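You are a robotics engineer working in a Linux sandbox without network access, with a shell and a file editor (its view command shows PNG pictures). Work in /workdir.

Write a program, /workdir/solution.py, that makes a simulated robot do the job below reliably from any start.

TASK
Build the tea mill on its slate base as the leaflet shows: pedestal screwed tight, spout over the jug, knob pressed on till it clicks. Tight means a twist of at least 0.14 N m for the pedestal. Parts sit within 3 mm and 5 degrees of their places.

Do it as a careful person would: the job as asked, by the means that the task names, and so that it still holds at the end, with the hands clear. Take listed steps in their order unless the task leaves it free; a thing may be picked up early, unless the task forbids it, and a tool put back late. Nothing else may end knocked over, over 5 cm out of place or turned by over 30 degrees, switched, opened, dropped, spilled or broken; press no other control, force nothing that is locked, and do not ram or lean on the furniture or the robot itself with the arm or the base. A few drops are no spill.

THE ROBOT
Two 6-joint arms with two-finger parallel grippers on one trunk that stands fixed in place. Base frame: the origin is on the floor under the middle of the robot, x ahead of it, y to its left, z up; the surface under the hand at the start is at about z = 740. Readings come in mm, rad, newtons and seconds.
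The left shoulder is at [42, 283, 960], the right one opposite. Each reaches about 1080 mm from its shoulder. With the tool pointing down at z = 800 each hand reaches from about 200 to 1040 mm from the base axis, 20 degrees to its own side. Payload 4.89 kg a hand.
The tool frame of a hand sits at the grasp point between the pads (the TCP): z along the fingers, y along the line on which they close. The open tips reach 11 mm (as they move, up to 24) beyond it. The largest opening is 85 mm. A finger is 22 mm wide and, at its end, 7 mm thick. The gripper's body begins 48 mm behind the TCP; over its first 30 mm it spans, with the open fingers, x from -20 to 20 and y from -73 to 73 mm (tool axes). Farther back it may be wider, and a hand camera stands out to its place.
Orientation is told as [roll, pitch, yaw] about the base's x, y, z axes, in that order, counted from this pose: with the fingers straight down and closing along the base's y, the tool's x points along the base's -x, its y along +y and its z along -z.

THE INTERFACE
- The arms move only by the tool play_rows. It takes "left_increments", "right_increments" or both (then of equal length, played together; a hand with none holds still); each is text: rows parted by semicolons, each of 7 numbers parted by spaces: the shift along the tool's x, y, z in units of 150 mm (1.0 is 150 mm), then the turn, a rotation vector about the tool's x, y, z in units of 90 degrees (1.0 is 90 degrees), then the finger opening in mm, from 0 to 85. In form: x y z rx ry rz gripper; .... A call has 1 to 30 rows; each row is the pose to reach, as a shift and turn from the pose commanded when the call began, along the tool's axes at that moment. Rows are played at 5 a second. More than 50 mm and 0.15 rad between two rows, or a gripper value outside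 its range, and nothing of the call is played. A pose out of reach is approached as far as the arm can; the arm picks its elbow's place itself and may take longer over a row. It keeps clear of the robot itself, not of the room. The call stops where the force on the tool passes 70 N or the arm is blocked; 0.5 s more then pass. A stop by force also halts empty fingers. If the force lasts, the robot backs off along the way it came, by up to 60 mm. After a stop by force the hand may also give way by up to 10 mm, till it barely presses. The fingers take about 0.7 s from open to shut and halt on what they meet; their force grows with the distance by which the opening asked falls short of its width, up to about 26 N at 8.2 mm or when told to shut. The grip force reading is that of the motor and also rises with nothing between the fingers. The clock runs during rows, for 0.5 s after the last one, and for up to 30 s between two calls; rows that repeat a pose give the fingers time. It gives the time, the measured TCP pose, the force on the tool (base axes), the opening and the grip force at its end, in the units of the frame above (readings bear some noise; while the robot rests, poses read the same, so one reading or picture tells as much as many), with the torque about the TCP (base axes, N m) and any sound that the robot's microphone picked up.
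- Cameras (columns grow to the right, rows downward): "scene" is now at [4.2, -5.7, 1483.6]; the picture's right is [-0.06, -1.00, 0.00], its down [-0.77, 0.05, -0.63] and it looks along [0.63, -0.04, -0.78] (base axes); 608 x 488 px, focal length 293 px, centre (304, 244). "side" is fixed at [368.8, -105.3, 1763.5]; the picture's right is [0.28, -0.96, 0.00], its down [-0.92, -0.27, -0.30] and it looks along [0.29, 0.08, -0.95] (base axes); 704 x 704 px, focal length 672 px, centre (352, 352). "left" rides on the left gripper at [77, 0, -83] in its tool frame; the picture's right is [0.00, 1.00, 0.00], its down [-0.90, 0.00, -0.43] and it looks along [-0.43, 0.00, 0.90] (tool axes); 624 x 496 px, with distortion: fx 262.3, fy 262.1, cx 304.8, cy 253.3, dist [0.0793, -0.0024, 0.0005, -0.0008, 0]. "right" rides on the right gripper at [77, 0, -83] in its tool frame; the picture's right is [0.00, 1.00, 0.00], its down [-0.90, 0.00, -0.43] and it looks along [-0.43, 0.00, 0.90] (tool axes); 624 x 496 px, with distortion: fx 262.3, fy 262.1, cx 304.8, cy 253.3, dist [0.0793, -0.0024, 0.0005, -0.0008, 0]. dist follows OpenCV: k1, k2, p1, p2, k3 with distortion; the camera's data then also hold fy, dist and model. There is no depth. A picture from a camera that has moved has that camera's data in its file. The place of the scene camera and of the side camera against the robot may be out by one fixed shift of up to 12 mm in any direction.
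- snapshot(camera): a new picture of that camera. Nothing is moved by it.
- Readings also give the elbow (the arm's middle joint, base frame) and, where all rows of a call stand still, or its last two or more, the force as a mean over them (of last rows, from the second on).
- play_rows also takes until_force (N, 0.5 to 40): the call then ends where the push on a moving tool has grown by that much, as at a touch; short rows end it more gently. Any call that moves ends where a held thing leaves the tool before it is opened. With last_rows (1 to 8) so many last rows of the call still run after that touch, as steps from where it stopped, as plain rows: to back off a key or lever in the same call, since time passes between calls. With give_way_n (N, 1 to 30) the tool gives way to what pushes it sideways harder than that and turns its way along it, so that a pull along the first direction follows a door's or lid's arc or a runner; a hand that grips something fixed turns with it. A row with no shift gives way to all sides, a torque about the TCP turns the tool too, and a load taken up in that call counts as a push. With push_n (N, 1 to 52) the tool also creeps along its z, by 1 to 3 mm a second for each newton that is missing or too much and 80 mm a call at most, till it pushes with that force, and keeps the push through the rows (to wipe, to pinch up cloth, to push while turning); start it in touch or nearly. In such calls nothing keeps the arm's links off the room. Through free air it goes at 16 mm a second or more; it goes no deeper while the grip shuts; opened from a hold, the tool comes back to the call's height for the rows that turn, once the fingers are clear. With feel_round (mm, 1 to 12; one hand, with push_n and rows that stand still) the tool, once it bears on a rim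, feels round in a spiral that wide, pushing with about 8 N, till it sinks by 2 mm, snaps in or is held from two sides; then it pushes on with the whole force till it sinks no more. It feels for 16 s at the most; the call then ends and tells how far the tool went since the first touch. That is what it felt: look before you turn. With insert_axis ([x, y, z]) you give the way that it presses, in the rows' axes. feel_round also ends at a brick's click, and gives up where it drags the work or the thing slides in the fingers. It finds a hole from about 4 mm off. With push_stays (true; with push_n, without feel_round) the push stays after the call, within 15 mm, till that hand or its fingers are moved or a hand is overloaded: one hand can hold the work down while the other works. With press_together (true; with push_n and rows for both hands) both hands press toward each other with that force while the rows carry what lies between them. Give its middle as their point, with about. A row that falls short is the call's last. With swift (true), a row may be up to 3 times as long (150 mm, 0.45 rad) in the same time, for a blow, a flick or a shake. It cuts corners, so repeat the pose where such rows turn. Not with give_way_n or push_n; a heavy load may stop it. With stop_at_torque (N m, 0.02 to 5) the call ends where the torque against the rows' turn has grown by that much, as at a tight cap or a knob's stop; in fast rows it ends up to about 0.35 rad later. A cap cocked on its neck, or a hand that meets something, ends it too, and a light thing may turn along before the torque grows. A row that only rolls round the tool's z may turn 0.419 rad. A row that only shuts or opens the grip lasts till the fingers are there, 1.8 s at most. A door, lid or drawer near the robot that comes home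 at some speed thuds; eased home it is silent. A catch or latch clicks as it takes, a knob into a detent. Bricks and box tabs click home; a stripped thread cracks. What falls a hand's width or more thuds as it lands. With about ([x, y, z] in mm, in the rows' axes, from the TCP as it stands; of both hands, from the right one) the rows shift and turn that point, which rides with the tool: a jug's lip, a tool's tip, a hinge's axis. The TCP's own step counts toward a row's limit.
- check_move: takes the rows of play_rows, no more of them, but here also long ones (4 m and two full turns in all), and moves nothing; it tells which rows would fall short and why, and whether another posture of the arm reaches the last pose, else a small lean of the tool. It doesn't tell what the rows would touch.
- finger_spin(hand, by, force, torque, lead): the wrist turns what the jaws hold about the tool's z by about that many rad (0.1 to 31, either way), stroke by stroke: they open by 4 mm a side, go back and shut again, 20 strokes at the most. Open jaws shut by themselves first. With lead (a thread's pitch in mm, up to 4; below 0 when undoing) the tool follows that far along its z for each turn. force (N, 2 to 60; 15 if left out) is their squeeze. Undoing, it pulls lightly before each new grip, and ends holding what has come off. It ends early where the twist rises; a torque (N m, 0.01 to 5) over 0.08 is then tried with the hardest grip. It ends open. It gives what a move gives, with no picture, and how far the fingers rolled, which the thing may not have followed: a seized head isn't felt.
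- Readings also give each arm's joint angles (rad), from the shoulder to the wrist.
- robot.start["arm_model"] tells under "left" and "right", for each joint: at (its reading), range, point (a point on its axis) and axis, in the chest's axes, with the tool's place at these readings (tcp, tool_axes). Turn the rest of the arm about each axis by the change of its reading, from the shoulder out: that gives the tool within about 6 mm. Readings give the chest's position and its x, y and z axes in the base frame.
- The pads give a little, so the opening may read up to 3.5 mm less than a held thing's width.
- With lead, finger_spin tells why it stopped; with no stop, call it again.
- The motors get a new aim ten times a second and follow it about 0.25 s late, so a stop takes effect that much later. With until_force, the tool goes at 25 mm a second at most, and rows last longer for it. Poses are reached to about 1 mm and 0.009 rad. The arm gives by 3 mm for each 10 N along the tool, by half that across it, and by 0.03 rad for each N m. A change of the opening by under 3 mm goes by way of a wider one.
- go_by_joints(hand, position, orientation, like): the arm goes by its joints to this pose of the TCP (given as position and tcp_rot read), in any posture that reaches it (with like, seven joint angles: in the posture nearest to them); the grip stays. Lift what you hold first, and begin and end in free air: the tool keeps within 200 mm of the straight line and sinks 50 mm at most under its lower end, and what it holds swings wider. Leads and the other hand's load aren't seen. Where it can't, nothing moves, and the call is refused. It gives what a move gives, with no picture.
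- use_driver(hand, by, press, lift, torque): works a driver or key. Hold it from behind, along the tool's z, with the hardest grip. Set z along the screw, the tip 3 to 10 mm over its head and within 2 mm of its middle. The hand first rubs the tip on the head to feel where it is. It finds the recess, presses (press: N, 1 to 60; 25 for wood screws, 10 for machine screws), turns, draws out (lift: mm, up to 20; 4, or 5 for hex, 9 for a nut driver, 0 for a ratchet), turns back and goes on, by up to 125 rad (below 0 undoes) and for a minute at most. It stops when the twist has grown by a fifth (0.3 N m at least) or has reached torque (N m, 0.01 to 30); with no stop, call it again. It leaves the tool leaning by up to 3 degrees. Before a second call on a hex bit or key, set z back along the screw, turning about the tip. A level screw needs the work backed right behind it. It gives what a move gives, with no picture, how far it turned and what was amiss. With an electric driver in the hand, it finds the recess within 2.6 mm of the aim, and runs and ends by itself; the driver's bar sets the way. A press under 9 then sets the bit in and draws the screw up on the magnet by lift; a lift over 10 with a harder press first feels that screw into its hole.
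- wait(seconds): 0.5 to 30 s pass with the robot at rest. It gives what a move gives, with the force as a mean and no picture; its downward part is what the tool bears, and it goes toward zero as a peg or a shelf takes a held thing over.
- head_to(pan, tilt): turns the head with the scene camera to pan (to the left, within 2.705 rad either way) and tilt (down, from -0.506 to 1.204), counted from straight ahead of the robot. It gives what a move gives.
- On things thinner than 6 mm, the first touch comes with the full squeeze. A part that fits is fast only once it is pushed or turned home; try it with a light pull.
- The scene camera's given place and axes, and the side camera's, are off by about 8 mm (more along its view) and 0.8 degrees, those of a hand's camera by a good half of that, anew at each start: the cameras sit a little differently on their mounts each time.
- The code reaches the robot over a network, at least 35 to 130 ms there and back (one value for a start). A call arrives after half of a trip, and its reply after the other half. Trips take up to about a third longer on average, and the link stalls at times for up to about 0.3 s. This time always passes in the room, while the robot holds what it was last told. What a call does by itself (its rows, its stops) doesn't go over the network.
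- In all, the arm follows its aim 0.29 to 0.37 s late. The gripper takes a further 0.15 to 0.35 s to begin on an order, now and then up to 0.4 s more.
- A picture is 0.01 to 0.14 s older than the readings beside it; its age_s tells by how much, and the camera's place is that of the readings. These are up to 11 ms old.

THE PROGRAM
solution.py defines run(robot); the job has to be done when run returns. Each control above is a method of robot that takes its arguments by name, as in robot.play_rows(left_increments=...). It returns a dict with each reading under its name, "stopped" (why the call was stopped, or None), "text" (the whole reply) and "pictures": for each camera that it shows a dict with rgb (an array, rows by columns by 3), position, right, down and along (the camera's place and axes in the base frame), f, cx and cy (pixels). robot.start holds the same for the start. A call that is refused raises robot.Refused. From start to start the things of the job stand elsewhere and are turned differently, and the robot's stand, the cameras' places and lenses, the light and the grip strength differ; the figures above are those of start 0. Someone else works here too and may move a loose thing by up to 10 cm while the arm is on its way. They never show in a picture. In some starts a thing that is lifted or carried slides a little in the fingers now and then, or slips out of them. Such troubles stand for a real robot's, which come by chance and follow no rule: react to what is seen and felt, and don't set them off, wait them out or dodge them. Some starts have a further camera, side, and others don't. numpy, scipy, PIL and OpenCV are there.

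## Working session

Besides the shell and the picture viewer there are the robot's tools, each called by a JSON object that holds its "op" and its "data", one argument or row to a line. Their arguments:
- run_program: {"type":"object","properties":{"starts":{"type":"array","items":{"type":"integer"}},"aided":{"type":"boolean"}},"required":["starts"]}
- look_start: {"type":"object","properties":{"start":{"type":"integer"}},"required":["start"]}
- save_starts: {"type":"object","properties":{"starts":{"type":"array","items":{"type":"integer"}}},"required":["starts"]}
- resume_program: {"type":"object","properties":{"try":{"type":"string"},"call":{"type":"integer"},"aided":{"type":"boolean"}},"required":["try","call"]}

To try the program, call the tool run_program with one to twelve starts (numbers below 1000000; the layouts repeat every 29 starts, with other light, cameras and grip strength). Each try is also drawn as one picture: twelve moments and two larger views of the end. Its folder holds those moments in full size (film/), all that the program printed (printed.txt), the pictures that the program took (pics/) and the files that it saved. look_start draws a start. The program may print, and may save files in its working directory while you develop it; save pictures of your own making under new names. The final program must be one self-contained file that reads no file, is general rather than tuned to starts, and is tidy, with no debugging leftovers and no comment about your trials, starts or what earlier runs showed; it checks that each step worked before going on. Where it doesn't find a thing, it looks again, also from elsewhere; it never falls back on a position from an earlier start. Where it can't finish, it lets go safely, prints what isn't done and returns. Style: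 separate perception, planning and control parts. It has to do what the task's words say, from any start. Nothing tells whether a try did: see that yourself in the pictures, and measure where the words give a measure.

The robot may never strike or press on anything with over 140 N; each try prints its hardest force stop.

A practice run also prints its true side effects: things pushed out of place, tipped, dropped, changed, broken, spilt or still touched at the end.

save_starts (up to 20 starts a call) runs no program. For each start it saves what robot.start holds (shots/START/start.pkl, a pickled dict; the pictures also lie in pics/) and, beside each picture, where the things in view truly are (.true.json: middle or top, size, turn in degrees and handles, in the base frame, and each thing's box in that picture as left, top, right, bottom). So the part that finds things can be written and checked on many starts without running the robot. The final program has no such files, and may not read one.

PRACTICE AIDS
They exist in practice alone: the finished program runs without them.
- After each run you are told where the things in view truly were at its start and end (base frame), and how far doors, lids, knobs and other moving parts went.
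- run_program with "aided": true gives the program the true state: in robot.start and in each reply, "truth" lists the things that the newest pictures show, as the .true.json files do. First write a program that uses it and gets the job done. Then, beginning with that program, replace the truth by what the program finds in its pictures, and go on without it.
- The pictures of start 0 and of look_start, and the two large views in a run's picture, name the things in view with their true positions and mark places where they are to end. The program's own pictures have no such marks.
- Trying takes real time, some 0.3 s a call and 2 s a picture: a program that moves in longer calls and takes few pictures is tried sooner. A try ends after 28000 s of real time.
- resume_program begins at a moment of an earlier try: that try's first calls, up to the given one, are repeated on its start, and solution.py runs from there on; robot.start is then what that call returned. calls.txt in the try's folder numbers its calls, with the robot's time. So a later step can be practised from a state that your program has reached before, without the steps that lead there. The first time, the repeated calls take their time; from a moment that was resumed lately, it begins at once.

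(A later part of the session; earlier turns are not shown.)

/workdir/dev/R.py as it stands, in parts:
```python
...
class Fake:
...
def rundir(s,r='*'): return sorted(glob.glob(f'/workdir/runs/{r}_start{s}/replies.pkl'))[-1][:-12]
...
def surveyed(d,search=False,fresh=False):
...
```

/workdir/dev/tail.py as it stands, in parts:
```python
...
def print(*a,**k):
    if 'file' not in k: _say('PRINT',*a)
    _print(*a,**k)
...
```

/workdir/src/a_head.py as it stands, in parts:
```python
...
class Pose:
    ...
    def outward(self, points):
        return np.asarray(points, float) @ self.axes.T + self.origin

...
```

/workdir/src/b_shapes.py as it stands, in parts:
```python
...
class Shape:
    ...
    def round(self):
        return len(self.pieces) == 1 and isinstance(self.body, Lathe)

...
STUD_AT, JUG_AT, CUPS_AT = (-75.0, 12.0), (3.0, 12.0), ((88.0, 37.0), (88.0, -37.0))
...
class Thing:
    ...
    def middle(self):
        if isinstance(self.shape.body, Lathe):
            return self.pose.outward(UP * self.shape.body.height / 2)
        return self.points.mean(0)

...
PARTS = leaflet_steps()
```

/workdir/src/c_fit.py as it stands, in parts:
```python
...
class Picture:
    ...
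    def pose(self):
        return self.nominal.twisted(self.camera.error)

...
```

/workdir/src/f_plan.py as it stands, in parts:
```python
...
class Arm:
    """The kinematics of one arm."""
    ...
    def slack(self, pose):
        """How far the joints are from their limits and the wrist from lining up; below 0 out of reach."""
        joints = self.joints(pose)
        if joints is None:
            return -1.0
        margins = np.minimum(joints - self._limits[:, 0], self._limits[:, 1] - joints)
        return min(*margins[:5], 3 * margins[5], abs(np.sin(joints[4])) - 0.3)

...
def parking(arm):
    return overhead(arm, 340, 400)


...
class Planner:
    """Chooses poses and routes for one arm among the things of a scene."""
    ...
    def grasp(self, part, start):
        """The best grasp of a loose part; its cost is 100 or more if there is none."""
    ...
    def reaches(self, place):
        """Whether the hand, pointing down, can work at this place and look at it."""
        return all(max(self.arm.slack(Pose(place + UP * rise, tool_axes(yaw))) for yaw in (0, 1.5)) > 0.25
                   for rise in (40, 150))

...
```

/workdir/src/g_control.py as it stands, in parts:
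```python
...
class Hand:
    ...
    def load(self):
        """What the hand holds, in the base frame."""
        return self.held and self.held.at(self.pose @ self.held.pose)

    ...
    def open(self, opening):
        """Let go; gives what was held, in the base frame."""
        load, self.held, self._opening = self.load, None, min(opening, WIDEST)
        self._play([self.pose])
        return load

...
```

```bash
cd /workdir && ls runs/013_start66/pics | head -60; cat runs/013_start66/pics/002_left.json; cat runs/013_start66/printed.txt; python3 - <<'E'
import pickle
for s,ns in ((59,(75,76)),(61,()),(65,())):
    st,log=pickle.load(open(f'runs/013_start{s}/replies.pkl','rb'))
    for n in ns:
        print(n,log[n-1][1]); print(log[n-1][2]['text'])
E
grep -n "fell short" runs/013_start61/log.txt runs/013_start65/log.txt | head -20
```

```text
000_left.json
000_left.png
000_right.json
000_right.png
000_scene.json
000_scene.png
000_side.json
000_side.png
005_left.json
005_left.png
007_left.json
007_left.png
010_left.json
010_left.png
012_left.json
012_left.png
014_left.json
014_left.png
017_left.json
017_left.png
020_right.json
020_right.png
023_right.json
023_right.png
025_right.json
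025_right.png
027_right.json
027_right.png
030_right.json
030_right.png
032_right.json
032_right.png
036_left.json
036_left.png
038_left.json
038_left.png
041_left.json
041_left.png
043_left.json
043_left.png
047_right.json
047_right.png
050_right.json
050_right.png
052_right.json
052_right.png
055_right.json
055_right.png
75 {'left_increments': '-0.10878 0.04524 0.00594 -0.00012 -0.00001 -0.07813 64.90000; -0.21757 0.09049 0.01188 -0.00024 -0.00003 -0.15626 64.90000; -0.32635 0.13573 0.01783 -0.00035 -0.00007 -0.23439 64.90000; -0.43514 0.18098 0.02377 -0.00047 -0.00012 -0.31252 64.90000; -0.54392 0.22622 0.02971 -0.00058 -0.00018 -0.39065 64.90000; -0.65271 0.27146 0.03565 -0.00068 -0.00026 -0.46878 64.90000; -0.76149 0.31671 0.04160 -0.00078 -0.00036 -0.54690 64.90000; -0.87027 0.36195 0.04754 -0.00088 -0.00047 -0.62503 64.90000; -0.97906 0.40720 0.05348 -0.00096 -0.00059 -0.70316 64.90000; -1.08784 0.45244 0.05942 -0.00104 -0.00073 -0.78129 64.90000; -1.19663 0.49768 0.06537 -0.00111 -0.00089 -0.85942 64.90000; -1.30541 0.54293 0.07131 -0.00116 -0.00105 -0.93755 64.90000; -1.41419 0.58817 0.07725 -0.00121 -0.00124 -1.01568 64.90000; -1.52298 0.63342 0.08319 -0.00124 -0.00144 -1.09381 64.90000; -1.63176 0.67866 0.08913 -0.00125 -0.00165 -1.17194 64.90000; -1.74055 0.72391 0.09508 -0.00125 -0.00188 -1.25007 64.90000; -1.74055 0.72391 0.09508 -0.00125 -0.00188 -1.25007 64.90000'}
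clock: 377.8
left_position: [364.6, -289.1, 880.2]
left_tcp_rot: [0.002, 0.002, -0.948]
left_wrist_force: [0.6, 0.4, -0.4]
left_moment: [0.01, -0.02, 0.02]
left_finger_gap: 64.9
left_gripper_force: 0.1
left_joint angles: [0.991, 0.77, 0.0, 1.175, 1.943, 1.573, 0.044]
left_elbow: [218.1, 168.3, 1264.6]
left hand out of reach, approached as far as the arm can: row 15 (row 15: the arm would meet the other arm; short by 6.0 mm and 0.035 rad)
right_position: [339.5, -398.9, 1009.9]
right_tcp_rot: [0.0, 0.0, -0.003]
right_wrist_force: [0.5, 0.1, -0.1]
right_moment: [0.01, 0.0, -0.01]
right_finger_gap: 85.2
right_gripper_force: 0.0
right_joint angles: [-0.424, -0.606, 0.0, 2.325, 1.719, 1.571, -0.419]
right_elbow: [-158.5, -311.7, 1309.7]
left joints allow a turn about the tool's z of: [2.967, -2.967]
chest position: [0.1, 0.2, 960.0]
chest axes: [[1.0, 0.0, 0.0], [0.0, 1.0, 0.0001], [0.0, -0.0001, 1.0]]
head pan, tilt: [-0.361, 0.869]
76 {'left_increments': '-0.00106 -0.00749 0.00061 0.00007 -0.00006 -0.08018 64.90000; -0.00211 -0.01497 0.00122 0.00014 -0.00011 -0.16035 64.90000; -0.00317 -0.02246 0.00184 0.00022 -0.00015 -0.24053 64.90000; -0.00423 -0.02995 0.00245 0.00031 -0.00019 -0.32070 64.90000; -0.00528 -0.03743 0.00306 0.00041 -0.00021 -0.40088 64.90000; -0.00634 -0.04492 0.00367 0.00051 -0.00022 -0.48106 64.90000; -0.00740 -0.05240 0.00428 0.00061 -0.00022 -0.56123 64.90000; -0.00845 -0.05989 0.00490 0.00072 -0.00021 -0.64141 64.90000; -0.00951 -0.06738 0.00551 0.00083 -0.00019 -0.72158 64.90000; -0.01057 -0.07486 0.00612 0.00095 -0.00015 -0.80176 64.90000; -0.01163 -0.08235 0.00673 0.00107 -0.00010 -0.88193 64.90000; -0.01268 -0.08984 0.00734 0.00119 -0.00004 -0.96211 64.90000; -0.01374 -0.09732 0.00796 0.00131 0.00004 -1.04229 64.90000; -0.01480 -0.10481 0.00857 0.00143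 0.00014 -1.12246 64.90000; -0.01585 -0.11230 0.00918 0.00155 0.00025 -1.20264 64.90000; -0.01691 -0.11978 0.00979 0.00167 0.00038 -1.28281 64.90000; -0.01797 -0.12727 0.01040 0.00179 0.00053 -1.36299 64.90000; -0.01902 -0.13476 0.01102 0.00191 0.00069 -1.44316 64.90000; -0.02008 -0.14224 0.01163 0.00202 0.00088 -1.52334 64.90000; -0.02114 -0.14973 0.01224 0.00212 0.00109 -1.60352 64.90000; -0.02114 -0.14973 0.01224 0.00212 0.00109 -1.60352 64.90000'}
clock: 381.0
left_position: [363.4, -289.1, 879.4]
left_tcp_rot: [0.0, 0.002, -0.829]
left_wrist_force: [0.4, -0.4, -0.2]
left_moment: [0.01, -0.02, 0.0]
left_finger_gap: 64.9
left_gripper_force: 0.1
left_joint angles: [0.991, 0.77, 0.0, 1.176, 1.944, 1.571, 0.164]
left_elbow: [218.1, 168.3, 1264.6]
left hand out of reach, approached as far as the arm can: row 2 (row 2: the arm would meet the other arm; short by 1.0 mm and 0.14 rad)
right_position: [339.6, -398.8, 1009.8]
right_tcp_rot: [0.0, 0.0, -0.003]
right_wrist_force: [0.0, -0.5, -0.1]
right_moment: [-0.03, 0.01, 0.01]
right_finger_gap: 85.2
right_gripper_force: 0.0
right_joint angles: [-0.424, -0.606, 0.0, 2.323, 1.719, 1.571, -0.419]
right_elbow: [-158.5, -311.7, 1309.7]
left joints allow a turn about the tool's z of: [0.0, -2.793]
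chest position: [0.1, 0.3, 960.0]
chest axes: [[1.0, 0.0, 0.0], [0.0, 1.0, 0.0], [0.0, 0.0, 1.0]]
head pan, tilt: [-0.361, 0.869]
runs/013_start61/log.txt:77:[152 635s] PRINT spout dish: the arm didn't get there: it fell short
runs/013_start61/log.txt:79:[153 638s] PRINT spout dish: the arm didn't get there: it fell short
runs/013_start61/log.txt:81:[154 642s] PRINT spout dish: the arm didn't get there: it fell short
runs/013_start61/log.txt:83:[155 645s] PRINT spout dish: the arm didn't get there: it fell short
runs/013_start61/log.txt:85:[156 650s] PRINT spout dish: the arm didn't get there: it fell short
runs/013_start61/log.txt:87:[157 654s] PRINT spout dish: the arm didn't get there: it fell short
runs/013_start61/log.txt:89:[158 658s] PRINT spout dish: the arm didn't get there: it fell short
runs/013_start61/log.txt:91:[159 662s] PRINT spout dish: the arm didn't get there: it fell short
runs/013_start65/log.txt:94:[199 753s] PRINT seal ring: the arm didn't get there: it fell short
runs/013_start65/log.txt:96:[200 757s] PRINT seal ring: the arm didn't get there: it fell short
runs/013_start65/log.txt:98:[201 763s] PRINT seal ring: the arm didn't get there: it fell short
runs/013_start65/log.txt:100:[202 767s] PRINT seal ring: the arm didn't get there: it fell short
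runs/013_start65/log.txt:102:[203 773s] PRINT seal ring: the arm didn't get there: it fell short
runs/013_start65/log.txt:104:[204 778s] PRINT seal ring: the arm didn't get there: it fell short
runs/013_start65/log.txt:106:[205 782s] PRINT seal ring: the arm didn't get there: it fell short
runs/013_start65/log.txt:108:[206 786s] PRINT seal ring: the arm didn't get there: it fell shortcat: runs/013_start66/pics/002_left.json: No such file or directory
```

```bash
cd /workdir && cat > dev/t14.py <<'E'
from R import *
for s,n in ((59,75),(61,152),(65,199)):
    d=rundir(s); f=Fake(d)
    name,k,r=f.log[n-1]
    print(s,list(k),[l for l in r['text'].split('\n') if 'position' in l or 'reach' in l])
    sc,cams=surveyed(d,search=True)
    for side in ('left','right'):
        arm=Arm(f.start,side); pl=Planner(sc,arm)
        print(side,arm.shoulder,arm._limits.round(2).tolist())
        for p in PARTS:
            if p in sc.loose:
                g=pl.grasp(p,parking(arm)); print('  ',p.name,sc.loose[p].middle.round(),round(g.cost,2),round(arm.slack(g.pose),2),pl.reaches(sc.slate.pose.outward(p.seat if p.base is None else (*STUD_AT,90))))
E
export OMP_NUM_THREADS=1; time python3 dev/t14.py
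```

```text
59 ['left_increments'] ['left_position: [364.6, -289.1, 880.2]', 'left hand out of reach, approached as far as the arm can: row 15 (row 15: the arm would meet the other arm; short by 6.0 mm and 0.035 rad)', 'right_position: [339.5, -398.9, 1009.9]', 'chest position: [0.1, 0.2, 960.0]']
left [ 60.1 420.3 960. ] [[-2.97, 2.97], [-1.66, 1.95], [0.03, 2.86], [-1.15, 4.76], [-2.97, 2.97], [-3.05, 3.05]]
   pedestal [470. 134. 780.] 0.02 0.7 True
   jug [ 348. -305.  768.] 0.02 0.7 True
   cup 1 [ 520. -403.  766.] inf -1.0 True
   cup 2 [ 679. -209.  758.] 0.07 0.61 True
   spout dish [ 762. -544.  756.] inf -1.0 True
   seal ring [361.  10. 744.] 0.8 0.7 True
   valve core [675. -88. 753.] 0.14 0.7 True
   pot [792. 185. 769.] 0.08 0.7 True
   strainer [ 364. -199.  756.] 0.04 0.7 True
   lid [554. 218. 751.] 0.36 0.7 True
   knob [ 609. -562.  750.] inf -1.0 True
right [  60.1 -419.7  960. ] [[-2.97, 2.97], [-1.66, 1.95], [0.03, 2.86], [-1.15, 4.76], [-2.97, 2.97], [-3.05, 3.05]]
   pedestal [470. 134. 780.] 0.02 0.7 True
   jug [ 348. -305.  768.] inf 0.2 True
   cup 1 [ 520. -403.  766.] 0.06 0.6 True
   cup 2 [ 679. -209.  758.] 0.05 0.7 True
   spout dish [ 762. -544.  756.] 0.12 0.7 True
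   seal ring [361.  10. 744.] 0.8 0.7 True
   valve core [675. -88. 753.] 0.13 0.7 True
   pot [792. 185. 769.] inf -1.0 True
   strainer [ 364. -199.  756.] 0.04 0.36 True
   lid [554. 218. 751.] 0.34 0.7 True
   knob [ 609. -562.  750.] 0.59 0.7 True
61 ['left_increments'] ['left_position: [322.8, -286.3, 873.0]', 'left hand out of reach, approached as far as the arm can: row 19 (row 19: the arm would meet the other arm; short by 34.0 mm and 0.052 rad)', 'right_position: [340.6, -399.5, 1009.0]', 'chest position: [0.0, -0.1, 960.1]']
left [ 60.  420.  960.1] [[-2.97, 2.97], [-1.66, 1.95], [0.03, 2.86], [-1.15, 4.76], [-2.97, 2.97], [-3.05, 3.05]]
   pedestal [518. 193. 780.] 0.02 0.7 True
   jug [ 662. -198.  768.] 0.05 0.7 True
   cup 1 [ 736. -397.  758.] inf -1.0 True
   cup 2 [ 606. -287.  766.] 0.07 0.51 True
   spout dish [ 323. -320.  756.] 0.18 0.7 True
   seal ring [694. 198. 752.] 1.01 0.7 True
   valve core [422. -33. 753.] 0.17 0.7 True
   pot [345. 195. 769.] 0.02 0.34 True
   strainer [595. 134. 764.] 0.05 0.7 True
   lid [553. 283. 756.] 0.47 0.68 True
   knob [ 360. -181.  750.] 0.53 0.7 True
right [  60.  -420.   960.1] [[-2.97, 2.97], [-1.66, 1.95], [0.03, 2.86], [-1.15, 4.76], [-2.97, 2.97], [-3.05, 3.05]]
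   pedestal [518. 193. 780.] 0.03 0.7 True
   jug [ 662. -198.  768.] 0.03 0.7 True
   cup 1 [ 736. -397.  758.] 0.05 0.7 True
   cup 2 [ 606. -287.  766.] 0.06 0.7 True
   spout dish [ 323. -320.  756.] inf 0.1 True
   seal ring [694. 198. 752.] 1.01 0.6 True
   valve core [422. -33. 753.] 0.16 0.7 True
   pot [345. 195. 769.] 0.02 0.7 True
   strainer [595. 134. 764.] 0.07 0.7 True
   lid [553. 283. 756.] 0.44 0.42 True
   knob [ 360. -181.  750.] 0.53 0.37 True
65 ['right_increments'] ['left_position: [338.4, 399.0, 1010.1]', 'right_position: [402.1, 338.7, 870.0]', 'right hand out of reach, approached as far as the arm can: row 16 (row 16: the arm would meet the other arm; short by 23.0 mm and 0.14 rad)', 'chest position: [-0.0, 0.1, 960.0]']
left [ 59.9 420.1 960. ] [[-2.97, 2.97], [-1.66, 1.95], [0.03, 2.86], [-1.15, 4.76], [-2.97, 2.97], [-3.05, 3.05]]
   pedestal [770. 386. 772.] 0.02 0.7 True
   jug [ 587. -305.  767.] 1.36 0.46 True
   cup 1 [ 721. -336.  758.] inf -1.0 True
   cup 2 [ 496. -143.  766.] 0.06 0.7 True
   spout dish [612. -98. 763.] 0.15 0.7 True
   seal ring [353. 405. 744.] inf 0.13 True
   valve core [411. 378. 753.] 0.13 0.3 True
   pot [558. 329. 776.] 0.05 0.7 True
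   strainer [647. 381. 763.] 0.05 0.7 True
   lid [551. 448. 751.] 0.41 0.67 True
   knob [ 336. -181.  750.] 0.53 0.7 True
right [  59.9 -419.9  960. ] [[-2.97, 2.97], [-1.66, 1.95], [0.03, 2.86], [-1.15, 4.76], [-2.97, 2.97], [-3.05, 3.05]]
   pedestal [770. 386. 772.] inf -1.0 True
   jug [ 587. -305.  767.] 0.51 0.59 True
   cup 1 [ 721. -336.  758.] 0.05 0.7 True
   cup 2 [ 496. -143.  766.] 0.06 0.7 True
   spout dish [612. -98. 763.] 0.15 0.7 True
   seal ring [353. 405. 744.] 0.82 0.68 True
   valve core [411. 378. 753.] 0.17 0.7 True
   pot [558. 329. 776.] 0.03 0.45 True
   strainer [647. 381. 763.] inf -1.0 True
   lid [551. 448. 751.] inf -1.0 True
   knob [ 336. -181.  750.] 0.53 0.32 True
real	5m27.346s
user	5m24.430s
sys	0m1.788s
```

```bash
cd /workdir && cat runs/013_start66/pics/005_left.json; echo; cat runs/013_start66/calls.txt | head; cat runs/013_start66/printed.txt; ls -la runs/013_start66 runs/013_start68 runs/013_start59; grep -n "knob" runs/013_start64/log.txt | cut -c1-220; grep -n -A60 "HANDLE knob" runs/013_start67/log.txt | cut -c1-250 | head -70
```

```text
{"position": [494.6, 389.4, 1093.6], "right": [-0.0008, 1.0, 0.0006], "down": [0.9028, 0.0006, 0.43], "along": [0.43, 0.0009, -0.9028], "f": 262.3, "cx": 304.8, "cy": 253.3, "fy": 262.1, "dist": [0.0793, -0.0024, 0.0005, -0.0008, 0], "model": "radial", "age_s": 0.047}
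1 2.6 s play_rows
2 5.2 s play_rows
3 7.4 s play_rows
4 7.4 s snapshot
5 9.3 s play_rows
6 9.4 s snapshot
7 11.8 s play_rows
8 11.8 s snapshot
9 13.6 s play_rows
10 13.7 s snapshot
runs/013_start59:
total 1600
drwxr-xr-x  4 agent agent    4096 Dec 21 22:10 .
drwxr-xr-x 35 agent agent    4096 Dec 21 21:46 ..
-rw-r--r--  1 agent agent    1669 Jan  1  1970 calls.txt
drwxr-xr-x  2 agent agent    4096 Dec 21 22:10 film
-rw-r--r--  1 agent agent 1164345 Jan  1  1970 film.png
-rw-r--r--  1 agent agent    4536 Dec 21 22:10 log.txt
drwxr-xr-x  2 agent agent    4096 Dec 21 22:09 pics
-rw-r--r--  1 agent agent     499 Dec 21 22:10 printed.txt
-rw-r--r--  1 agent agent  332492 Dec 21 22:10 replies.pkl
-rw-r--r--  1 agent agent   99610 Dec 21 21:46 solution.py

runs/013_start66:
total 1220
drwxr-xr-x  4 agent agent    4096 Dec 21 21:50 .
drwxr-xr-x 35 agent agent    4096 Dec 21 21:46 ..
-rw-r--r--  1 agent agent     865 Jan  1  1970 calls.txt
drwxr-xr-x  2 agent agent    4096 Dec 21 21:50 film
-rw-r--r--  1 agent agent 1121540 Jan  1  1970 film.png
-rw-r--r--  1 agent agent     265 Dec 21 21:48 log.txt
drwxr-xr-x  2 agent agent    4096 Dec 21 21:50 pics
-rw-r--r--  1 agent agent       0 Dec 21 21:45 printed.txt
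-rw-r--r--  1 agent agent   99610 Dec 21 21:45 solution.py

runs/013_start68:
total 120
drwxr-xr-x  4 agent agent  4096 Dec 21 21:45 .
drwxr-xr-x 35 agent agent  4096 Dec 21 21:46 ..
drwxr-xr-x  2 agent agent  4096 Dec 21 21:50 .link
-rw-r--r--  1 agent agent   265 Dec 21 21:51 log.txt
drwxr-xr-x  2 agent agent  4096 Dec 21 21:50 pics
-rw-r--r--  1 agent agent     0 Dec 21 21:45 printed.txt
-rw-r--r--  1 agent agent 99610 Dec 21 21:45 solution.py
13:      knob: knob [430.3  25.3 750.2] foot 740.2 tilt 0.0 yaw -0.1 s 0.83 l 0.66 | err [-0.7  0.3  0.2] tilt 0 yaw 156.0
169:[309 1106s] HANDLE knob
170:[312 1128s]   refit False knob [430.3  25.3 750.2] foot 740.2 tilt 0.0 yaw -0.1 s 0.83 l 0.66 | err [-0.7  0.3  0.2] tilt 0 yaw 156.0
171:[312 1128s]   LOSE knob [430.28  25.26 750.17]
172:[312 1128s] PRINT knob: it isn't where it was
173:[312 1128s] LOOK ROUND knob
176:      knob: knob [430.6  25.2 750.2] foot 740.2 tilt 0.0 yaw -0.0 s 0.87 l 0.67 | err [-0.4  0.2  0.2] tilt 0 yaw 156.0
177:[322 1157s] HANDLE knob
178:[324 1184s]   refit False knob [430.6  25.2 750.2] foot 740.2 tilt 0.0 yaw -0.0 s 0.87 l 0.67 | err [-0.4  0.2  0.2] tilt 0 yaw 156.0
179:[324 1184s]   LOSE knob [430.57  25.16 750.17]
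180:[324 1184s] PRINT knob: it isn't where it was
181:[324 1184s] LOOK ROUND knob
184:      knob: knob [430.7  25.3 750.2] foot 740.2 tilt 0.0 yaw -0.0 s 0.87 l 0.71 | err [-0.3  0.3  0.2] tilt 0 yaw 156.0
185:[334 1215s] HANDLE knob
186:[336 1243s]   refit False knob [430.7  25.3 750.2] foot 740.2 tilt 0.0 yaw -0.0 s 0.87 l 0.71 | err [-0.3  0.3  0.2] tilt 0 yaw 156.0
187:[336 1243s]   LOSE knob [430.66  25.28 750.17]
188:[336 1243s] PRINT knob: it isn't where it was
189:[336 1243s] LOOK ROUND knob
192:      knob: knob [430.5  25.3 750.2] foot 740.2 tilt 0.0 yaw -0.0 s 0.87 l 0.68 | err [-0.5  0.3  0.2] tilt 0 yaw 156.0
193:[346 1272s] HANDLE knob
194:[348 1306s]   refit False knob [430.5  25.3 750.2] foot 740.2 tilt 0.0 yaw -0.0 s 0.87 l 0.68 | err [-0.5  0.3  0.2] tilt 0 yaw 156.0
195:[348 1306s]   LOSE knob [430.52  25.28 750.17]
196:[348 1306s] PRINT knob: it isn't where it was
197:[348 1306s] LOOK ROUND knob
200:      knob: knob [430.5  25.3 750.2] foot 740.2 tilt 0.0 yaw 0.1 s 0.85 l 0.70 | err [-0.5  0.3  0.2] tilt 0 yaw 156.0
201:[358 1335s] HANDLE knob
202:[360 1363s]   refit False knob [430.5  25.3 750.2] foot 740.2 tilt 0.0 yaw 0.1 s 0.85 l 0.70 | err [-0.5  0.3  0.2] tilt 0 yaw 156.0
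203:[360 1363s]   LOSE knob [430.52  25.32 750.17]
204:[360 1363s] PRINT knob: it isn't where it was
205:[360 1363s] LOOK ROUND knob
208:      knob: knob [430.5  25.1 750.2] foot 740.2 tilt 0.0 yaw -0.0 s 0.86 l 0.70 | err [-0.5  0.1  0.2] tilt 0 yaw 156.0
209:[370 1392s] HANDLE knob
210:[372 1426s]   refit False knob [430.5  25.1 750.2] foot 740.2 tilt 0.0 yaw -0.0 s 0.86 l 0.70 | err [-0.5  0.1  0.2] tilt 0 yaw 156.0
211:[372 1426s]   LOSE knob [430.5   25.14 750.17]
212:[372 1426s] PRINT knob: it isn't where it was
213:[372 1426s] LOOK ROUND knob
216:      knob: knob [430.6  25.2 750.2] foot 740.2 tilt 0.0 yaw 0.1 s 0.87 l 0.68 | err [-0.4  0.2  0.2] tilt 0 yaw 156.0
217:[382 1456s] HANDLE knob
218:[384 1482s]   refit True knob [431.   24.9 750.2] foot 740.2 tilt 0.0 yaw 0.1 s 0.80 l 0.78 | err [-0.  -0.1  0.2] tilt 0 yaw 156.0
219:[386 1489s]   refit True knob [431.   24.9 750.2] foot 740.2 tilt 0.0 yaw 0.1 s 0.86 l 0.82 | err [ 0.  -0.1  0.2] tilt 0 yaw 156.0
221:[393 1510s]   in hand [-0.34  0.25  0.  ] dtilt 0.0 gap 20.3 knob [598.3 166.4 976.1] foot 966.1 tilt 0.3 yaw 22.4 s 0.73 l 0.77 | err [0.3 0.4 0.1] tilt 0 yaw 178.0
224:[395 1515s]   in hand [0.24 0.04 0.  ] dtilt 0.0 gap 20.3 knob [543.7 145.3 952.6] foot 942.6 tilt 0.2 yaw 22.5 s 0.68 l 0.79 | err [-0.3  0.3 -0.4] tilt 0 yaw 178.0
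231:[402 1538s]   CHECK True [0.68 0.78 0.15] knob [545.  144.5 923. ] foot 913.0 tilt 0.1 yaw 22.4 s 0.83 l 0.68 | err [-0.   0.5  1. ] tilt 0 yaw 178.0
166:[327 1140s] HANDLE knob
167-[330 1153s]   refit True knob [ 643.  -321.5  749.6] foot 739.6 tilt 0.0 yaw 0.0 s 0.84 l 0.78 | err [ 0.  -0.5 -0.4] tilt 0 yaw 26.0
168-[332 1160s]   refit True knob [ 643.2 -321.8  749.6] foot 739.6 tilt 0.0 yaw 0.0 s 0.82 l 0.80 | err [ 0.2 -0.8 -0.4] tilt 0 yaw 26.0
169-[337 1173s]   held by right cost 0.54 gap 20.2 at [ 0.48 -0.   27.93] axis [-0.  0. -1.]
170-[340 1181s]   in hand [-0.72 -0.06 -0.  ] dtilt 0.0 gap 20.2 knob [478.5  96.3 974.1] foot 964.1 tilt 0.4 yaw 45.2 s 0.75 l 0.77 | err [ 0.5 -0.7 -0.9] tilt 0 yaw 72.0
171-[340 1181s]   slate True [484.35  75.42 739.58] -33.17
172-[340 1181s]   base lid [429.5 125.3 908.6] foot 897.6 tilt 0.0 yaw -22.6 s 0.80 l 0.99 | err [ 0.5 -0.7 -0.4] tilt 0 yaw 53.0
173-[342 1186s]   in hand [ 0.58 -0.09 -0.  ] dtilt 0.0 gap 20.2 knob [426.3 127.2 950.7] foot 940.7 tilt 0.6 yaw 45.2 s 0.75 l 0.77 | err [ 0.3 -0.8 -0.3] tilt 1 yaw 72.0
174-[342 1186s]   slate True [484.03  75.53 739.58] -33.15
175-[342 1186s]   base lid [429.3 125.4 908.6] foot 897.6 tilt 0.0 yaw -22.6 s 0.79 l 0.98 | err [ 0.3 -0.6 -0.4] tilt 0 yaw 53.0
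176-[347 1198s]   aimed [429.62 125.37 939.51] off [ 0.48 -0.37 11.29]
177-[348 1200s]     play_rows {'until_force': 4.0} stopped in row 6 (right hand): the force on the tool changed by as much as was asked; the commanded pose now l ['heard: snap'] [430.0, 125.7, 939.6] F [0.4, -0.3, 0.1] gap 20.2
178-[348 1200s]   FASTEN foot off [0.52 0.25 0.09]
179-[353 1214s]   slate True [484.15  75.75 739.58] -33.14
180-[353 1214s]   CHECK False [0.38 2.05 0.31] knob [429.2 126.  923.6] foot 913.6 tilt 0.3 yaw 45.2 s 0.86 l 0.69 | err [ 0.2 -0.   1.6] tilt 0 yaw 72.0
181-[353 1214s] PRINT knob: it doesn't sit right
182:[353 1214s] HANDLE knob
183-[357 1240s]   refit True knob [428.4 125.5 921. ] foot 911.0 tilt 0.0 yaw 45.2 s 0.82 l 0.58 | err [-0.6 -0.5 -1. ] tilt 0 yaw 72.0
184-[359 1247s]   refit True knob [429.2 125.7 923.3] foot 913.3 tilt 0.0 yaw 45.2 s 0.83 l 0.58 | err [ 0.2 -0.3  1.3] tilt 0 yaw 72.0
185-[367 1266s]   held by left cost 0.51 gap 20.6 at [ 0.13  0.   27.83] axis [-0. -0. -1.]
186-[370 1271s]   in hand [ 0.37 -0.35  0.  ] dtilt 0.0 gap 20.6 knob [374.4 126.3 976. ] foot 966.0 tilt 0.2 yaw 45.3 s 0.72 l 0.76 | err [0.4 0.3 1. ] tilt 1 yaw 72.0
187-[370 1271s]   slate True [484.05  75.44 739.58] -33.48
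188-[370 1271s]   base lid [430.6 126.8 908.6] foot 897.6 tilt 0.0 yaw -22.9 s 0.54 l 0.05 | err [ 56.6   0.8 -53.4] tilt 1 yaw 53.0
189-[372 1276s]   in hand [-0.34  0.21  0.  ] dtilt 0.0 gap 20.1 knob [428.9 128.  951.7] foot 941.7 tilt 0.2 yaw 45.3 s 0.74 l 0.74 | err [-0.1 -0.   0.7] tilt 0 yaw 72.0
190-[372 1276s]   slate True [484.03  75.5  739.58] -33.41
191-[372 1276s]   base lid [430.7 127.2 908.6] foot 897.6 tilt 0.0 yaw -22.9 s 0.53 l 0.33 | err [  1.7  -0.8 -28.4] tilt 0 yaw 53.0
192-[373 1281s]   aimed [430.51 127.03 939.41] off [ 0.19 -0.33 10.89]
193-[374 1283s]     play_rows {'until_force': 4.0} stopped in row 5 (left hand): the force on the tool changed by as much as was asked; the commanded pose now li [] [431.0, 126.8, 941.1] F [-0.8, -0.4, 1.3] gap 20.1
194-[374 1283s]   FASTEN foot off [ 0.49 -0.16  1.69]
195-[375 1286s]     play_rows {'push_n': 8}  [] [431.2, 126.6, 941.0] F [-1.7, 0.4, 7.7] gap 20.1
196-[376 1288s]     play_rows {'push_n': 14}  [] [431.5, 126.3, 940.9] F [-2.6, 1.1, 12.4] gap 20.1
197-[377 1290s]     play_rows {'push_n': 20}  [] [432.2, 126.0, 940.4] F [-3.2, 0.9, 18.5] gap 20.1
198-[382 1304s]   slate True [484.07  75.31 739.58] -33.24
199-[382 1304s]   CHECK True [1.04 1.37 0.12] knob [429.7 126.2 923. ] foot 913.0 tilt 0.1 yaw 45.3 s 0.84 l 0.64 | err [-0.3  0.2  1. ] tilt 0 yaw 72.0
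200-[382 1304s] PRINT knob: it didn't come fast
201:[382 1304s] HANDLE knob
202-[384 1323s]   refit True knob [428.6 126.2 919.9] foot 909.9 tilt 0.0 yaw 45.3 s 0.80 l 0.59 | err [-1.4  0.2 -2.1] tilt 0 yaw 72.0
203-[386 1330s]   refit True knob [429.9 126.2 923.2] foot 913.2 tilt 0.0 yaw 45.3 s 0.86 l 0.60 | err [-0.1  0.2  1.2] tilt 0 yaw 72.0
204-[397 1355s]   held by left cost 0.53 gap 20.2 at [-0.8 -0.  29. ] axis [ 0.01  0.   -1.  ]
205-[400 1360s]   in hand [ 0.34 -0.12  0.  ] dtilt 0.0 gap 20.2 knob [374.7 123.5 971.6] foot 961.6 tilt 0.1 yaw 45.3 s 0.74 l 0.72 | err [0.7 0.5 1.6] tilt 0 yaw 72.0
206-[400 1360s]   slate True [484.29  75.27 739.58] -33.50
207-[400 1360s]   base lid [432.2 126.7 908.6] foot 897.6 tilt 0.0 yaw -23.0 s 0.53 l 0.07 | err [ 58.2   3.7 -48.4] tilt 0 yaw 53.0
208-[402 1364s]   in hand [-0.34  0.14  0.  ] dtilt 0.0 gap 20.2 knob [432.2 127.9 952.8] foot 942.8 tilt 0.0 yaw 45.3 s 0.74 l 0.72 | err [ 0.2 -0.1  0.8] tilt 0 yaw 72.0
209-[402 1364s]   slate True [484.21  75.39 739.58] -33.40
210-[402 1364s]   base lid [432.2 126.3 908.6] foot 897.6 tilt 0.0 yaw -22.9 s 0.53 l 0.35 | err [  0.2  -1.7 -30.4] tilt 0 yaw 53.0
211-[407 1376s]   aimed [432.74 126.31 940.59] off [ 0.26 -0.11 10.51]
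212-[408 1378s]     play_rows {'until_force': 4.0} stopped in row 4 (left hand): the force on the tool changed by as much as was asked; the commanded pose now li [] [433.2, 126.1, 947.1] F [0.4, -0.8, 0.3] gap 20.2
213-[411 1383s]   in hand [ 1.23 -0.21 -0.86] dtilt 3.8 gap 20.2 knob [376.7 125.3 975.4] foot 965.5 tilt 3.9 yaw 45.3 s 0.75 l 0.80 | err [0.7 0.3 1.4] tilt 4 yaw 73.0
214-[411 1383s]   slate True [483.61  75.63 739.58] -33.45
215-[411 1383s]   base lid [431.6 126.7 908.6] foot 897.6 tilt 0.0 yaw -22.9 s 0.54 l 0.06 | err [ 54.6   1.7 -52.4] tilt 4 yaw 54.0
216-[413 1388s]   in hand [-0.96 -0.24  2.22] dtilt 1.8 gap 20.2 knob [429.9 128.5 948. ] foot 938.0 tilt 1.6 yaw 45.2 s 0.76 l 0.69 | err [-1.1  0.5  0. ] tilt 0 yaw 73.0
217-[413 1388s]   slate True [483.61  75.85 739.58] -33.37
218-[413 1388s]   base lid [431.6 127.  908.6] foot 897.6 tilt 0.0 yaw -22.8 s 0.50 l 0.32 | err [  0.6  -1.  -26.4] tilt 0 yaw 54.0
219-[414 1396s]   aimed [434.75 126.98 941.79] off [ 0.35 -0.28 10.91]
220-[415 1399s]     play_rows {'until_force': 4.0} stopped in row 5 (left hand): the force on the tool changed by as much as was asked; the commanded pose now li [] [434.9, 126.6, 941.9] F [-0.8, -0.1, 0.5] gap 20.2
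221-[415 1399s]   FASTEN foot off [ 0.2  -0.34  0.11]
222-[416 1401s]     play_rows {'push_n': 8}  [] [434.6, 126.3, 941.7] F [-1.7, -0.1, 7.5] gap 20.2
223-[417 1404s]     play_rows {'push_n': 14}  [] [434.6, 126.2, 941.4] F [-1.9, 0.7, 14.2] gap 20.2
224-[418 1406s]     play_rows {'push_n': 20}  [] [434.1, 126.0, 939.7] F [-2.2, 1.3, 17.1] gap 20.2
225-[423 1420s]   slate True [483.7   75.39 739.58] -33.04
226-[423 1420s]   CHECK True [0.91 1.41 0.3 ] knob [430.8 125.6 923. ] foot 913.0 tilt 0.3 yaw 45.2 s 0.81 l 0.60 | err [-0.2 -0.4  1. ] tilt 0 yaw 74.0
227-[423 1420s] PRINT knob: it didn't come fast
228:[423 1420s] HANDLE knob
229-[425 1434s]   refit True knob [429.5 125.4 919.8] foot 909.8 tilt 0.0 yaw 45.2 s 0.80 l 0.57 | err [-1.5 -0.6 -2.2] tilt 0 yaw 74.0
230-[427 1440s]   refit True knob [430.7 125.5 922.6] foot 912.6 tilt 0.0 yaw 45.2 s 0.87 l 0.60 | err [-0.3 -0.5  0.6] tilt 0 yaw 74.0
231-[431 1452s]   held by left cost 0.58 gap 20.2 at [ 0.45 -0.   27.54] axis [ 0.  0. -1.]
232-[434 1457s]   in hand [-0.01 -0.32  0.  ] dtilt 0.0 gap 20.2 knob [378.7 128.3 973.6] foot 963.6 tilt 0.1 yaw 45.2 s 0.75 l 0.78 | err [-0.3  0.3  0.6] tilt 0 yaw 74.0
233-[434 1457s]   slate True [484.21  75.53 739.58] -33.53
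234-[434 1457s]   base lid [432.4 126.9 908.6] foot 897.6 tilt 0.0 yaw -23.0 s 0.61 l 0.06 | err [ 53.4  -1.1 -51.4] tilt 0 yaw 55.0
235-[436 1462s]   in hand [-0.    0.13  0.  ] dtilt 0.0 gap 20.2 knob [434.3 125.9 949.3] foot 939.3 tilt 0.3 yaw 45.2 s 0.76 l 0.77 | err [ 0.3 -0.1  0.3] tilt 0 yaw 74.0
```

```bash
cd /workdir && free -m; nproc; grep -n -B3 -A14 "slipped" runs/013_start60/log.txt | cut -c1-260 | head -80; for s in 62 63; do grep -n -B4 -A8 "slipped" runs/013_start$s/log.txt | cut -c1-260; done
```

```text
               total        used        free      shared  buff/cache   available
Mem:            3987         262        3828          13          39        3724
Swap:              0           0           0
2
147-[277 1003s]   refit True lid [633.3 430.1 755.1] foot 744.5 tilt 13.8 yaw 1.3 s 0.82 l 0.98 | err [ 0.3  0.1 -0.9] tilt 14 yaw 21.0
148-[282 1018s]   held by left cost 0.51 gap 57.7 at [-0.11  0.   26.31] axis [ 0. -0. -1.]
149-[284 1026s]     play_rows {} stopped in row 11 (left hand): the held thing left the tool; the commanded pose is now the measured one ['heard: thud'] [637.7, 219.8, 922.4] F [-0.4, -0.7, -0.3] gap 0.0
150:[284 1026s] PRINT lid: it slipped out of the fingers
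151-[284 1026s]   LOSE lid [637.7 219.8 922.4]
152-[286 1031s] LOOK ROUND lid
153-[296 1060s]   slate True [597.71  92.06 739.73] -178.45
154-[296 1060s] search
155-      lid: lid [625.1 311.5 758.7] foot 747.7 tilt 0.0 yaw 0.0 s 0.80 l 0.96 | err [ 0.1  0.5 -0.3] tilt 0 yaw 6.0
156-[296 1060s] HANDLE lid
157-[298 1078s]   refit True lid [625.  311.5 758.7] foot 747.7 tilt 0.0 yaw -0.0 s 0.81 l 0.99 | err [-0.   0.5 -0.3] tilt 0 yaw 6.0
158-[300 1084s]   refit True lid [624.9 311.3 758.7] foot 747.7 tilt 0.0 yaw -0.0 s 0.79 l 0.99 | err [-0.1  0.3 -0.3] tilt 0 yaw 6.0
159-[305 1100s]   held by left cost 0.41 gap 57.4 at [ 0.05  0.   26.18] axis [ 0. -0. -1.]
160-[308 1108s]   in hand [-0.37  0.05 -0.02] dtilt 0.1 gap 57.4 lid [709.6 124.8 958.4] foot 947.4 tilt 0.4 yaw -22.4 s 0.82 l 0.94 | err [ 0.6  0.8 -0.6] tilt 1 yaw -16.0
161-[308 1108s]   slate True [597.75  92.26 739.73] -178.52
162-[308 1108s]   base strainer [675.1  81.7 888.1] foot 872.7 tilt 0.0 yaw -22.5 s 0.87 l 0.90 | err [ 0.1  0.7 -0.9] tilt 0 yaw -112.0
163-[309 1114s]     play_rows {} stopped in row 3 (left hand): the held thing left the tool; the commanded pose is now the measured one [] [674.8, 80.8, 951.5] F [0.5, -0.5, -0.1] gap 5.0
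164:[309 1114s] PRINT lid: it slipped out of the fingers
165-[309 1114s]   LOSE lid [674.8  80.8 951.5]
166-[311 1118s] LOOK ROUND lid
167-[319 1147s]   slate True [597.9   92.29 739.73] -178.49
168-[319 1147s] search
169-      lid: None
170-[348 1237s]   slate True [597.71  92.43 739.74] -178.55
171-[348 1237s] search
172-      lid: None
173-      knob: knob [504.7 -53.4 749.7] foot 739.7 tilt 0.0 yaw 0.0 s 0.84 l 0.75 | err [ 0.7 -0.4 -0.3] tilt 0 yaw -131.0
174-[348 1237s] PRINT lid: it isn't to be seen
175-[377 1324s]   slate True [597.74  92.28 739.74] -178.48
176-[377 1324s] search
177-      lid: None
178-      knob: knob [504.9 -53.6 749.7] foot 739.7 tilt 0.0 yaw -0.0 s 0.88 l 0.71 | err [ 0.9 -0.6 -0.3] tilt 0 yaw -131.0
15-[48 158s]   refit True pedestal [756.3 114.1 771.8] foot 739.8 tilt 0.0 yaw 0.0 s 0.79 l 0.93 | err [ 0.3 -0.9 -0.2] tilt 0 yaw -135.0
16-[50 163s]   refit True pedestal [756.3 114.2 771.8] foot 739.8 tilt 0.0 yaw 0.0 s 0.80 l 0.93 | err [ 0.3 -0.8 -0.2] tilt 0 yaw -135.0
17-[58 182s]   held by left cost 0.02 gap 43.7 at [-0.03  0.   63.89] axis [ 0. -0. -1.]
18-[59 185s]     play_rows {} stopped in row 5 (left hand): the held thing left the tool; the commanded pose is now the measured one [] [757.3, 116.0, 835.2] F [-0.8, -0.7, -0.5] gap 0.3
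19:[59 185s] PRINT pedestal: it slipped out of the fingers
20-[59 185s]   LOSE pedestal [757.3 116.  835.2]
21-[61 190s] LOOK ROUND pedestal
22-[70 220s]   slate True [601.17 -24.59 739.81] 0.61
23-[70 220s] search
24-      pedestal: pedestal [760.1 116.6 771.8] foot 739.8 tilt 0.0 yaw 0.0 s 0.85 l 0.94 | err [ 0.1 -0.4 -0.2] tilt 0 yaw -138.0
25-[70 220s] HANDLE pedestal
26-[73 234s]   refit True pedestal [759.7 116.7 771.8] foot 739.8 tilt 0.0 yaw -0.0 s 0.82 l 0.95 | err [-0.3 -0.3 -0.2] tilt 0 yaw -138.0
27-[75 239s]   refit True pedestal [759.6 116.8 771.8] foot 739.8 tilt 0.0 yaw -0.0 s 0.80 l 0.95 | err [-0.4 -0.2 -0.2] tilt 0 yaw -138.0
71-[168 613s]   refit True spout dish [ 507.9 -190.5  764.2] foot 749.3 tilt 15.7 yaw 160.3 s 0.74 l 0.96 | err [ 0.9 -0.9  0.4] tilt 16 yaw 161.0
72-[170 624s]   refit True spout dish [ 507.6 -189.8  763.2] foot 748.3 tilt 15.4 yaw 160.0 s 0.69 l 0.92 | err [ 0.6 -0.2 -0.6] tilt 16 yaw 161.0
73-[179 644s]   held by right cost 0.14 gap 19.5 at [ 0.12  0.   38.99] axis [-0. -0. -1.]
74-[181 651s]     play_rows {} stopped in row 12 (right hand): the held thing left the tool; the commanded pose is now the measured one [] [597.6, 43.6, 900.5] F [0.9, -0.9, 0.8] gap 0.0
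75:[181 651s] PRINT spout dish: it slipped out of the fingers
76-[181 651s]   LOSE spout dish [597.6  43.6 900.5]
77-[183 656s] LOOK ROUND spout dish
78-[192 680s]   slate True [585.03  70.6  739.73] -90.11
79-[192 680s] search
80-      spout dish: spout dish [567.5 -81.3 765.2] foot 749.8 tilt 5.3 yaw 163.4 s 0.72 l 0.94 | err [-0.1 -0.2 -0.6] tilt 6 yaw 165.0
81-[192 680s] HANDLE spout dish
82-[194 694s]   refit True spout dish [567.7 -81.3 765.8] foot 750.4 tilt 4.9 yaw 164.4 s 0.72 l 0.80 | err [ 0.1 -0.4 -0.1] tilt 6 yaw 165.0
83-[196 702s]   refit True spout dish [567.6 -81.1 765.9] foot 750.5 tilt 5.6 yaw 164.7 s 0.69 l 0.86 | err [-0.  -0.2  0. ] tilt 6 yaw 165.0
```

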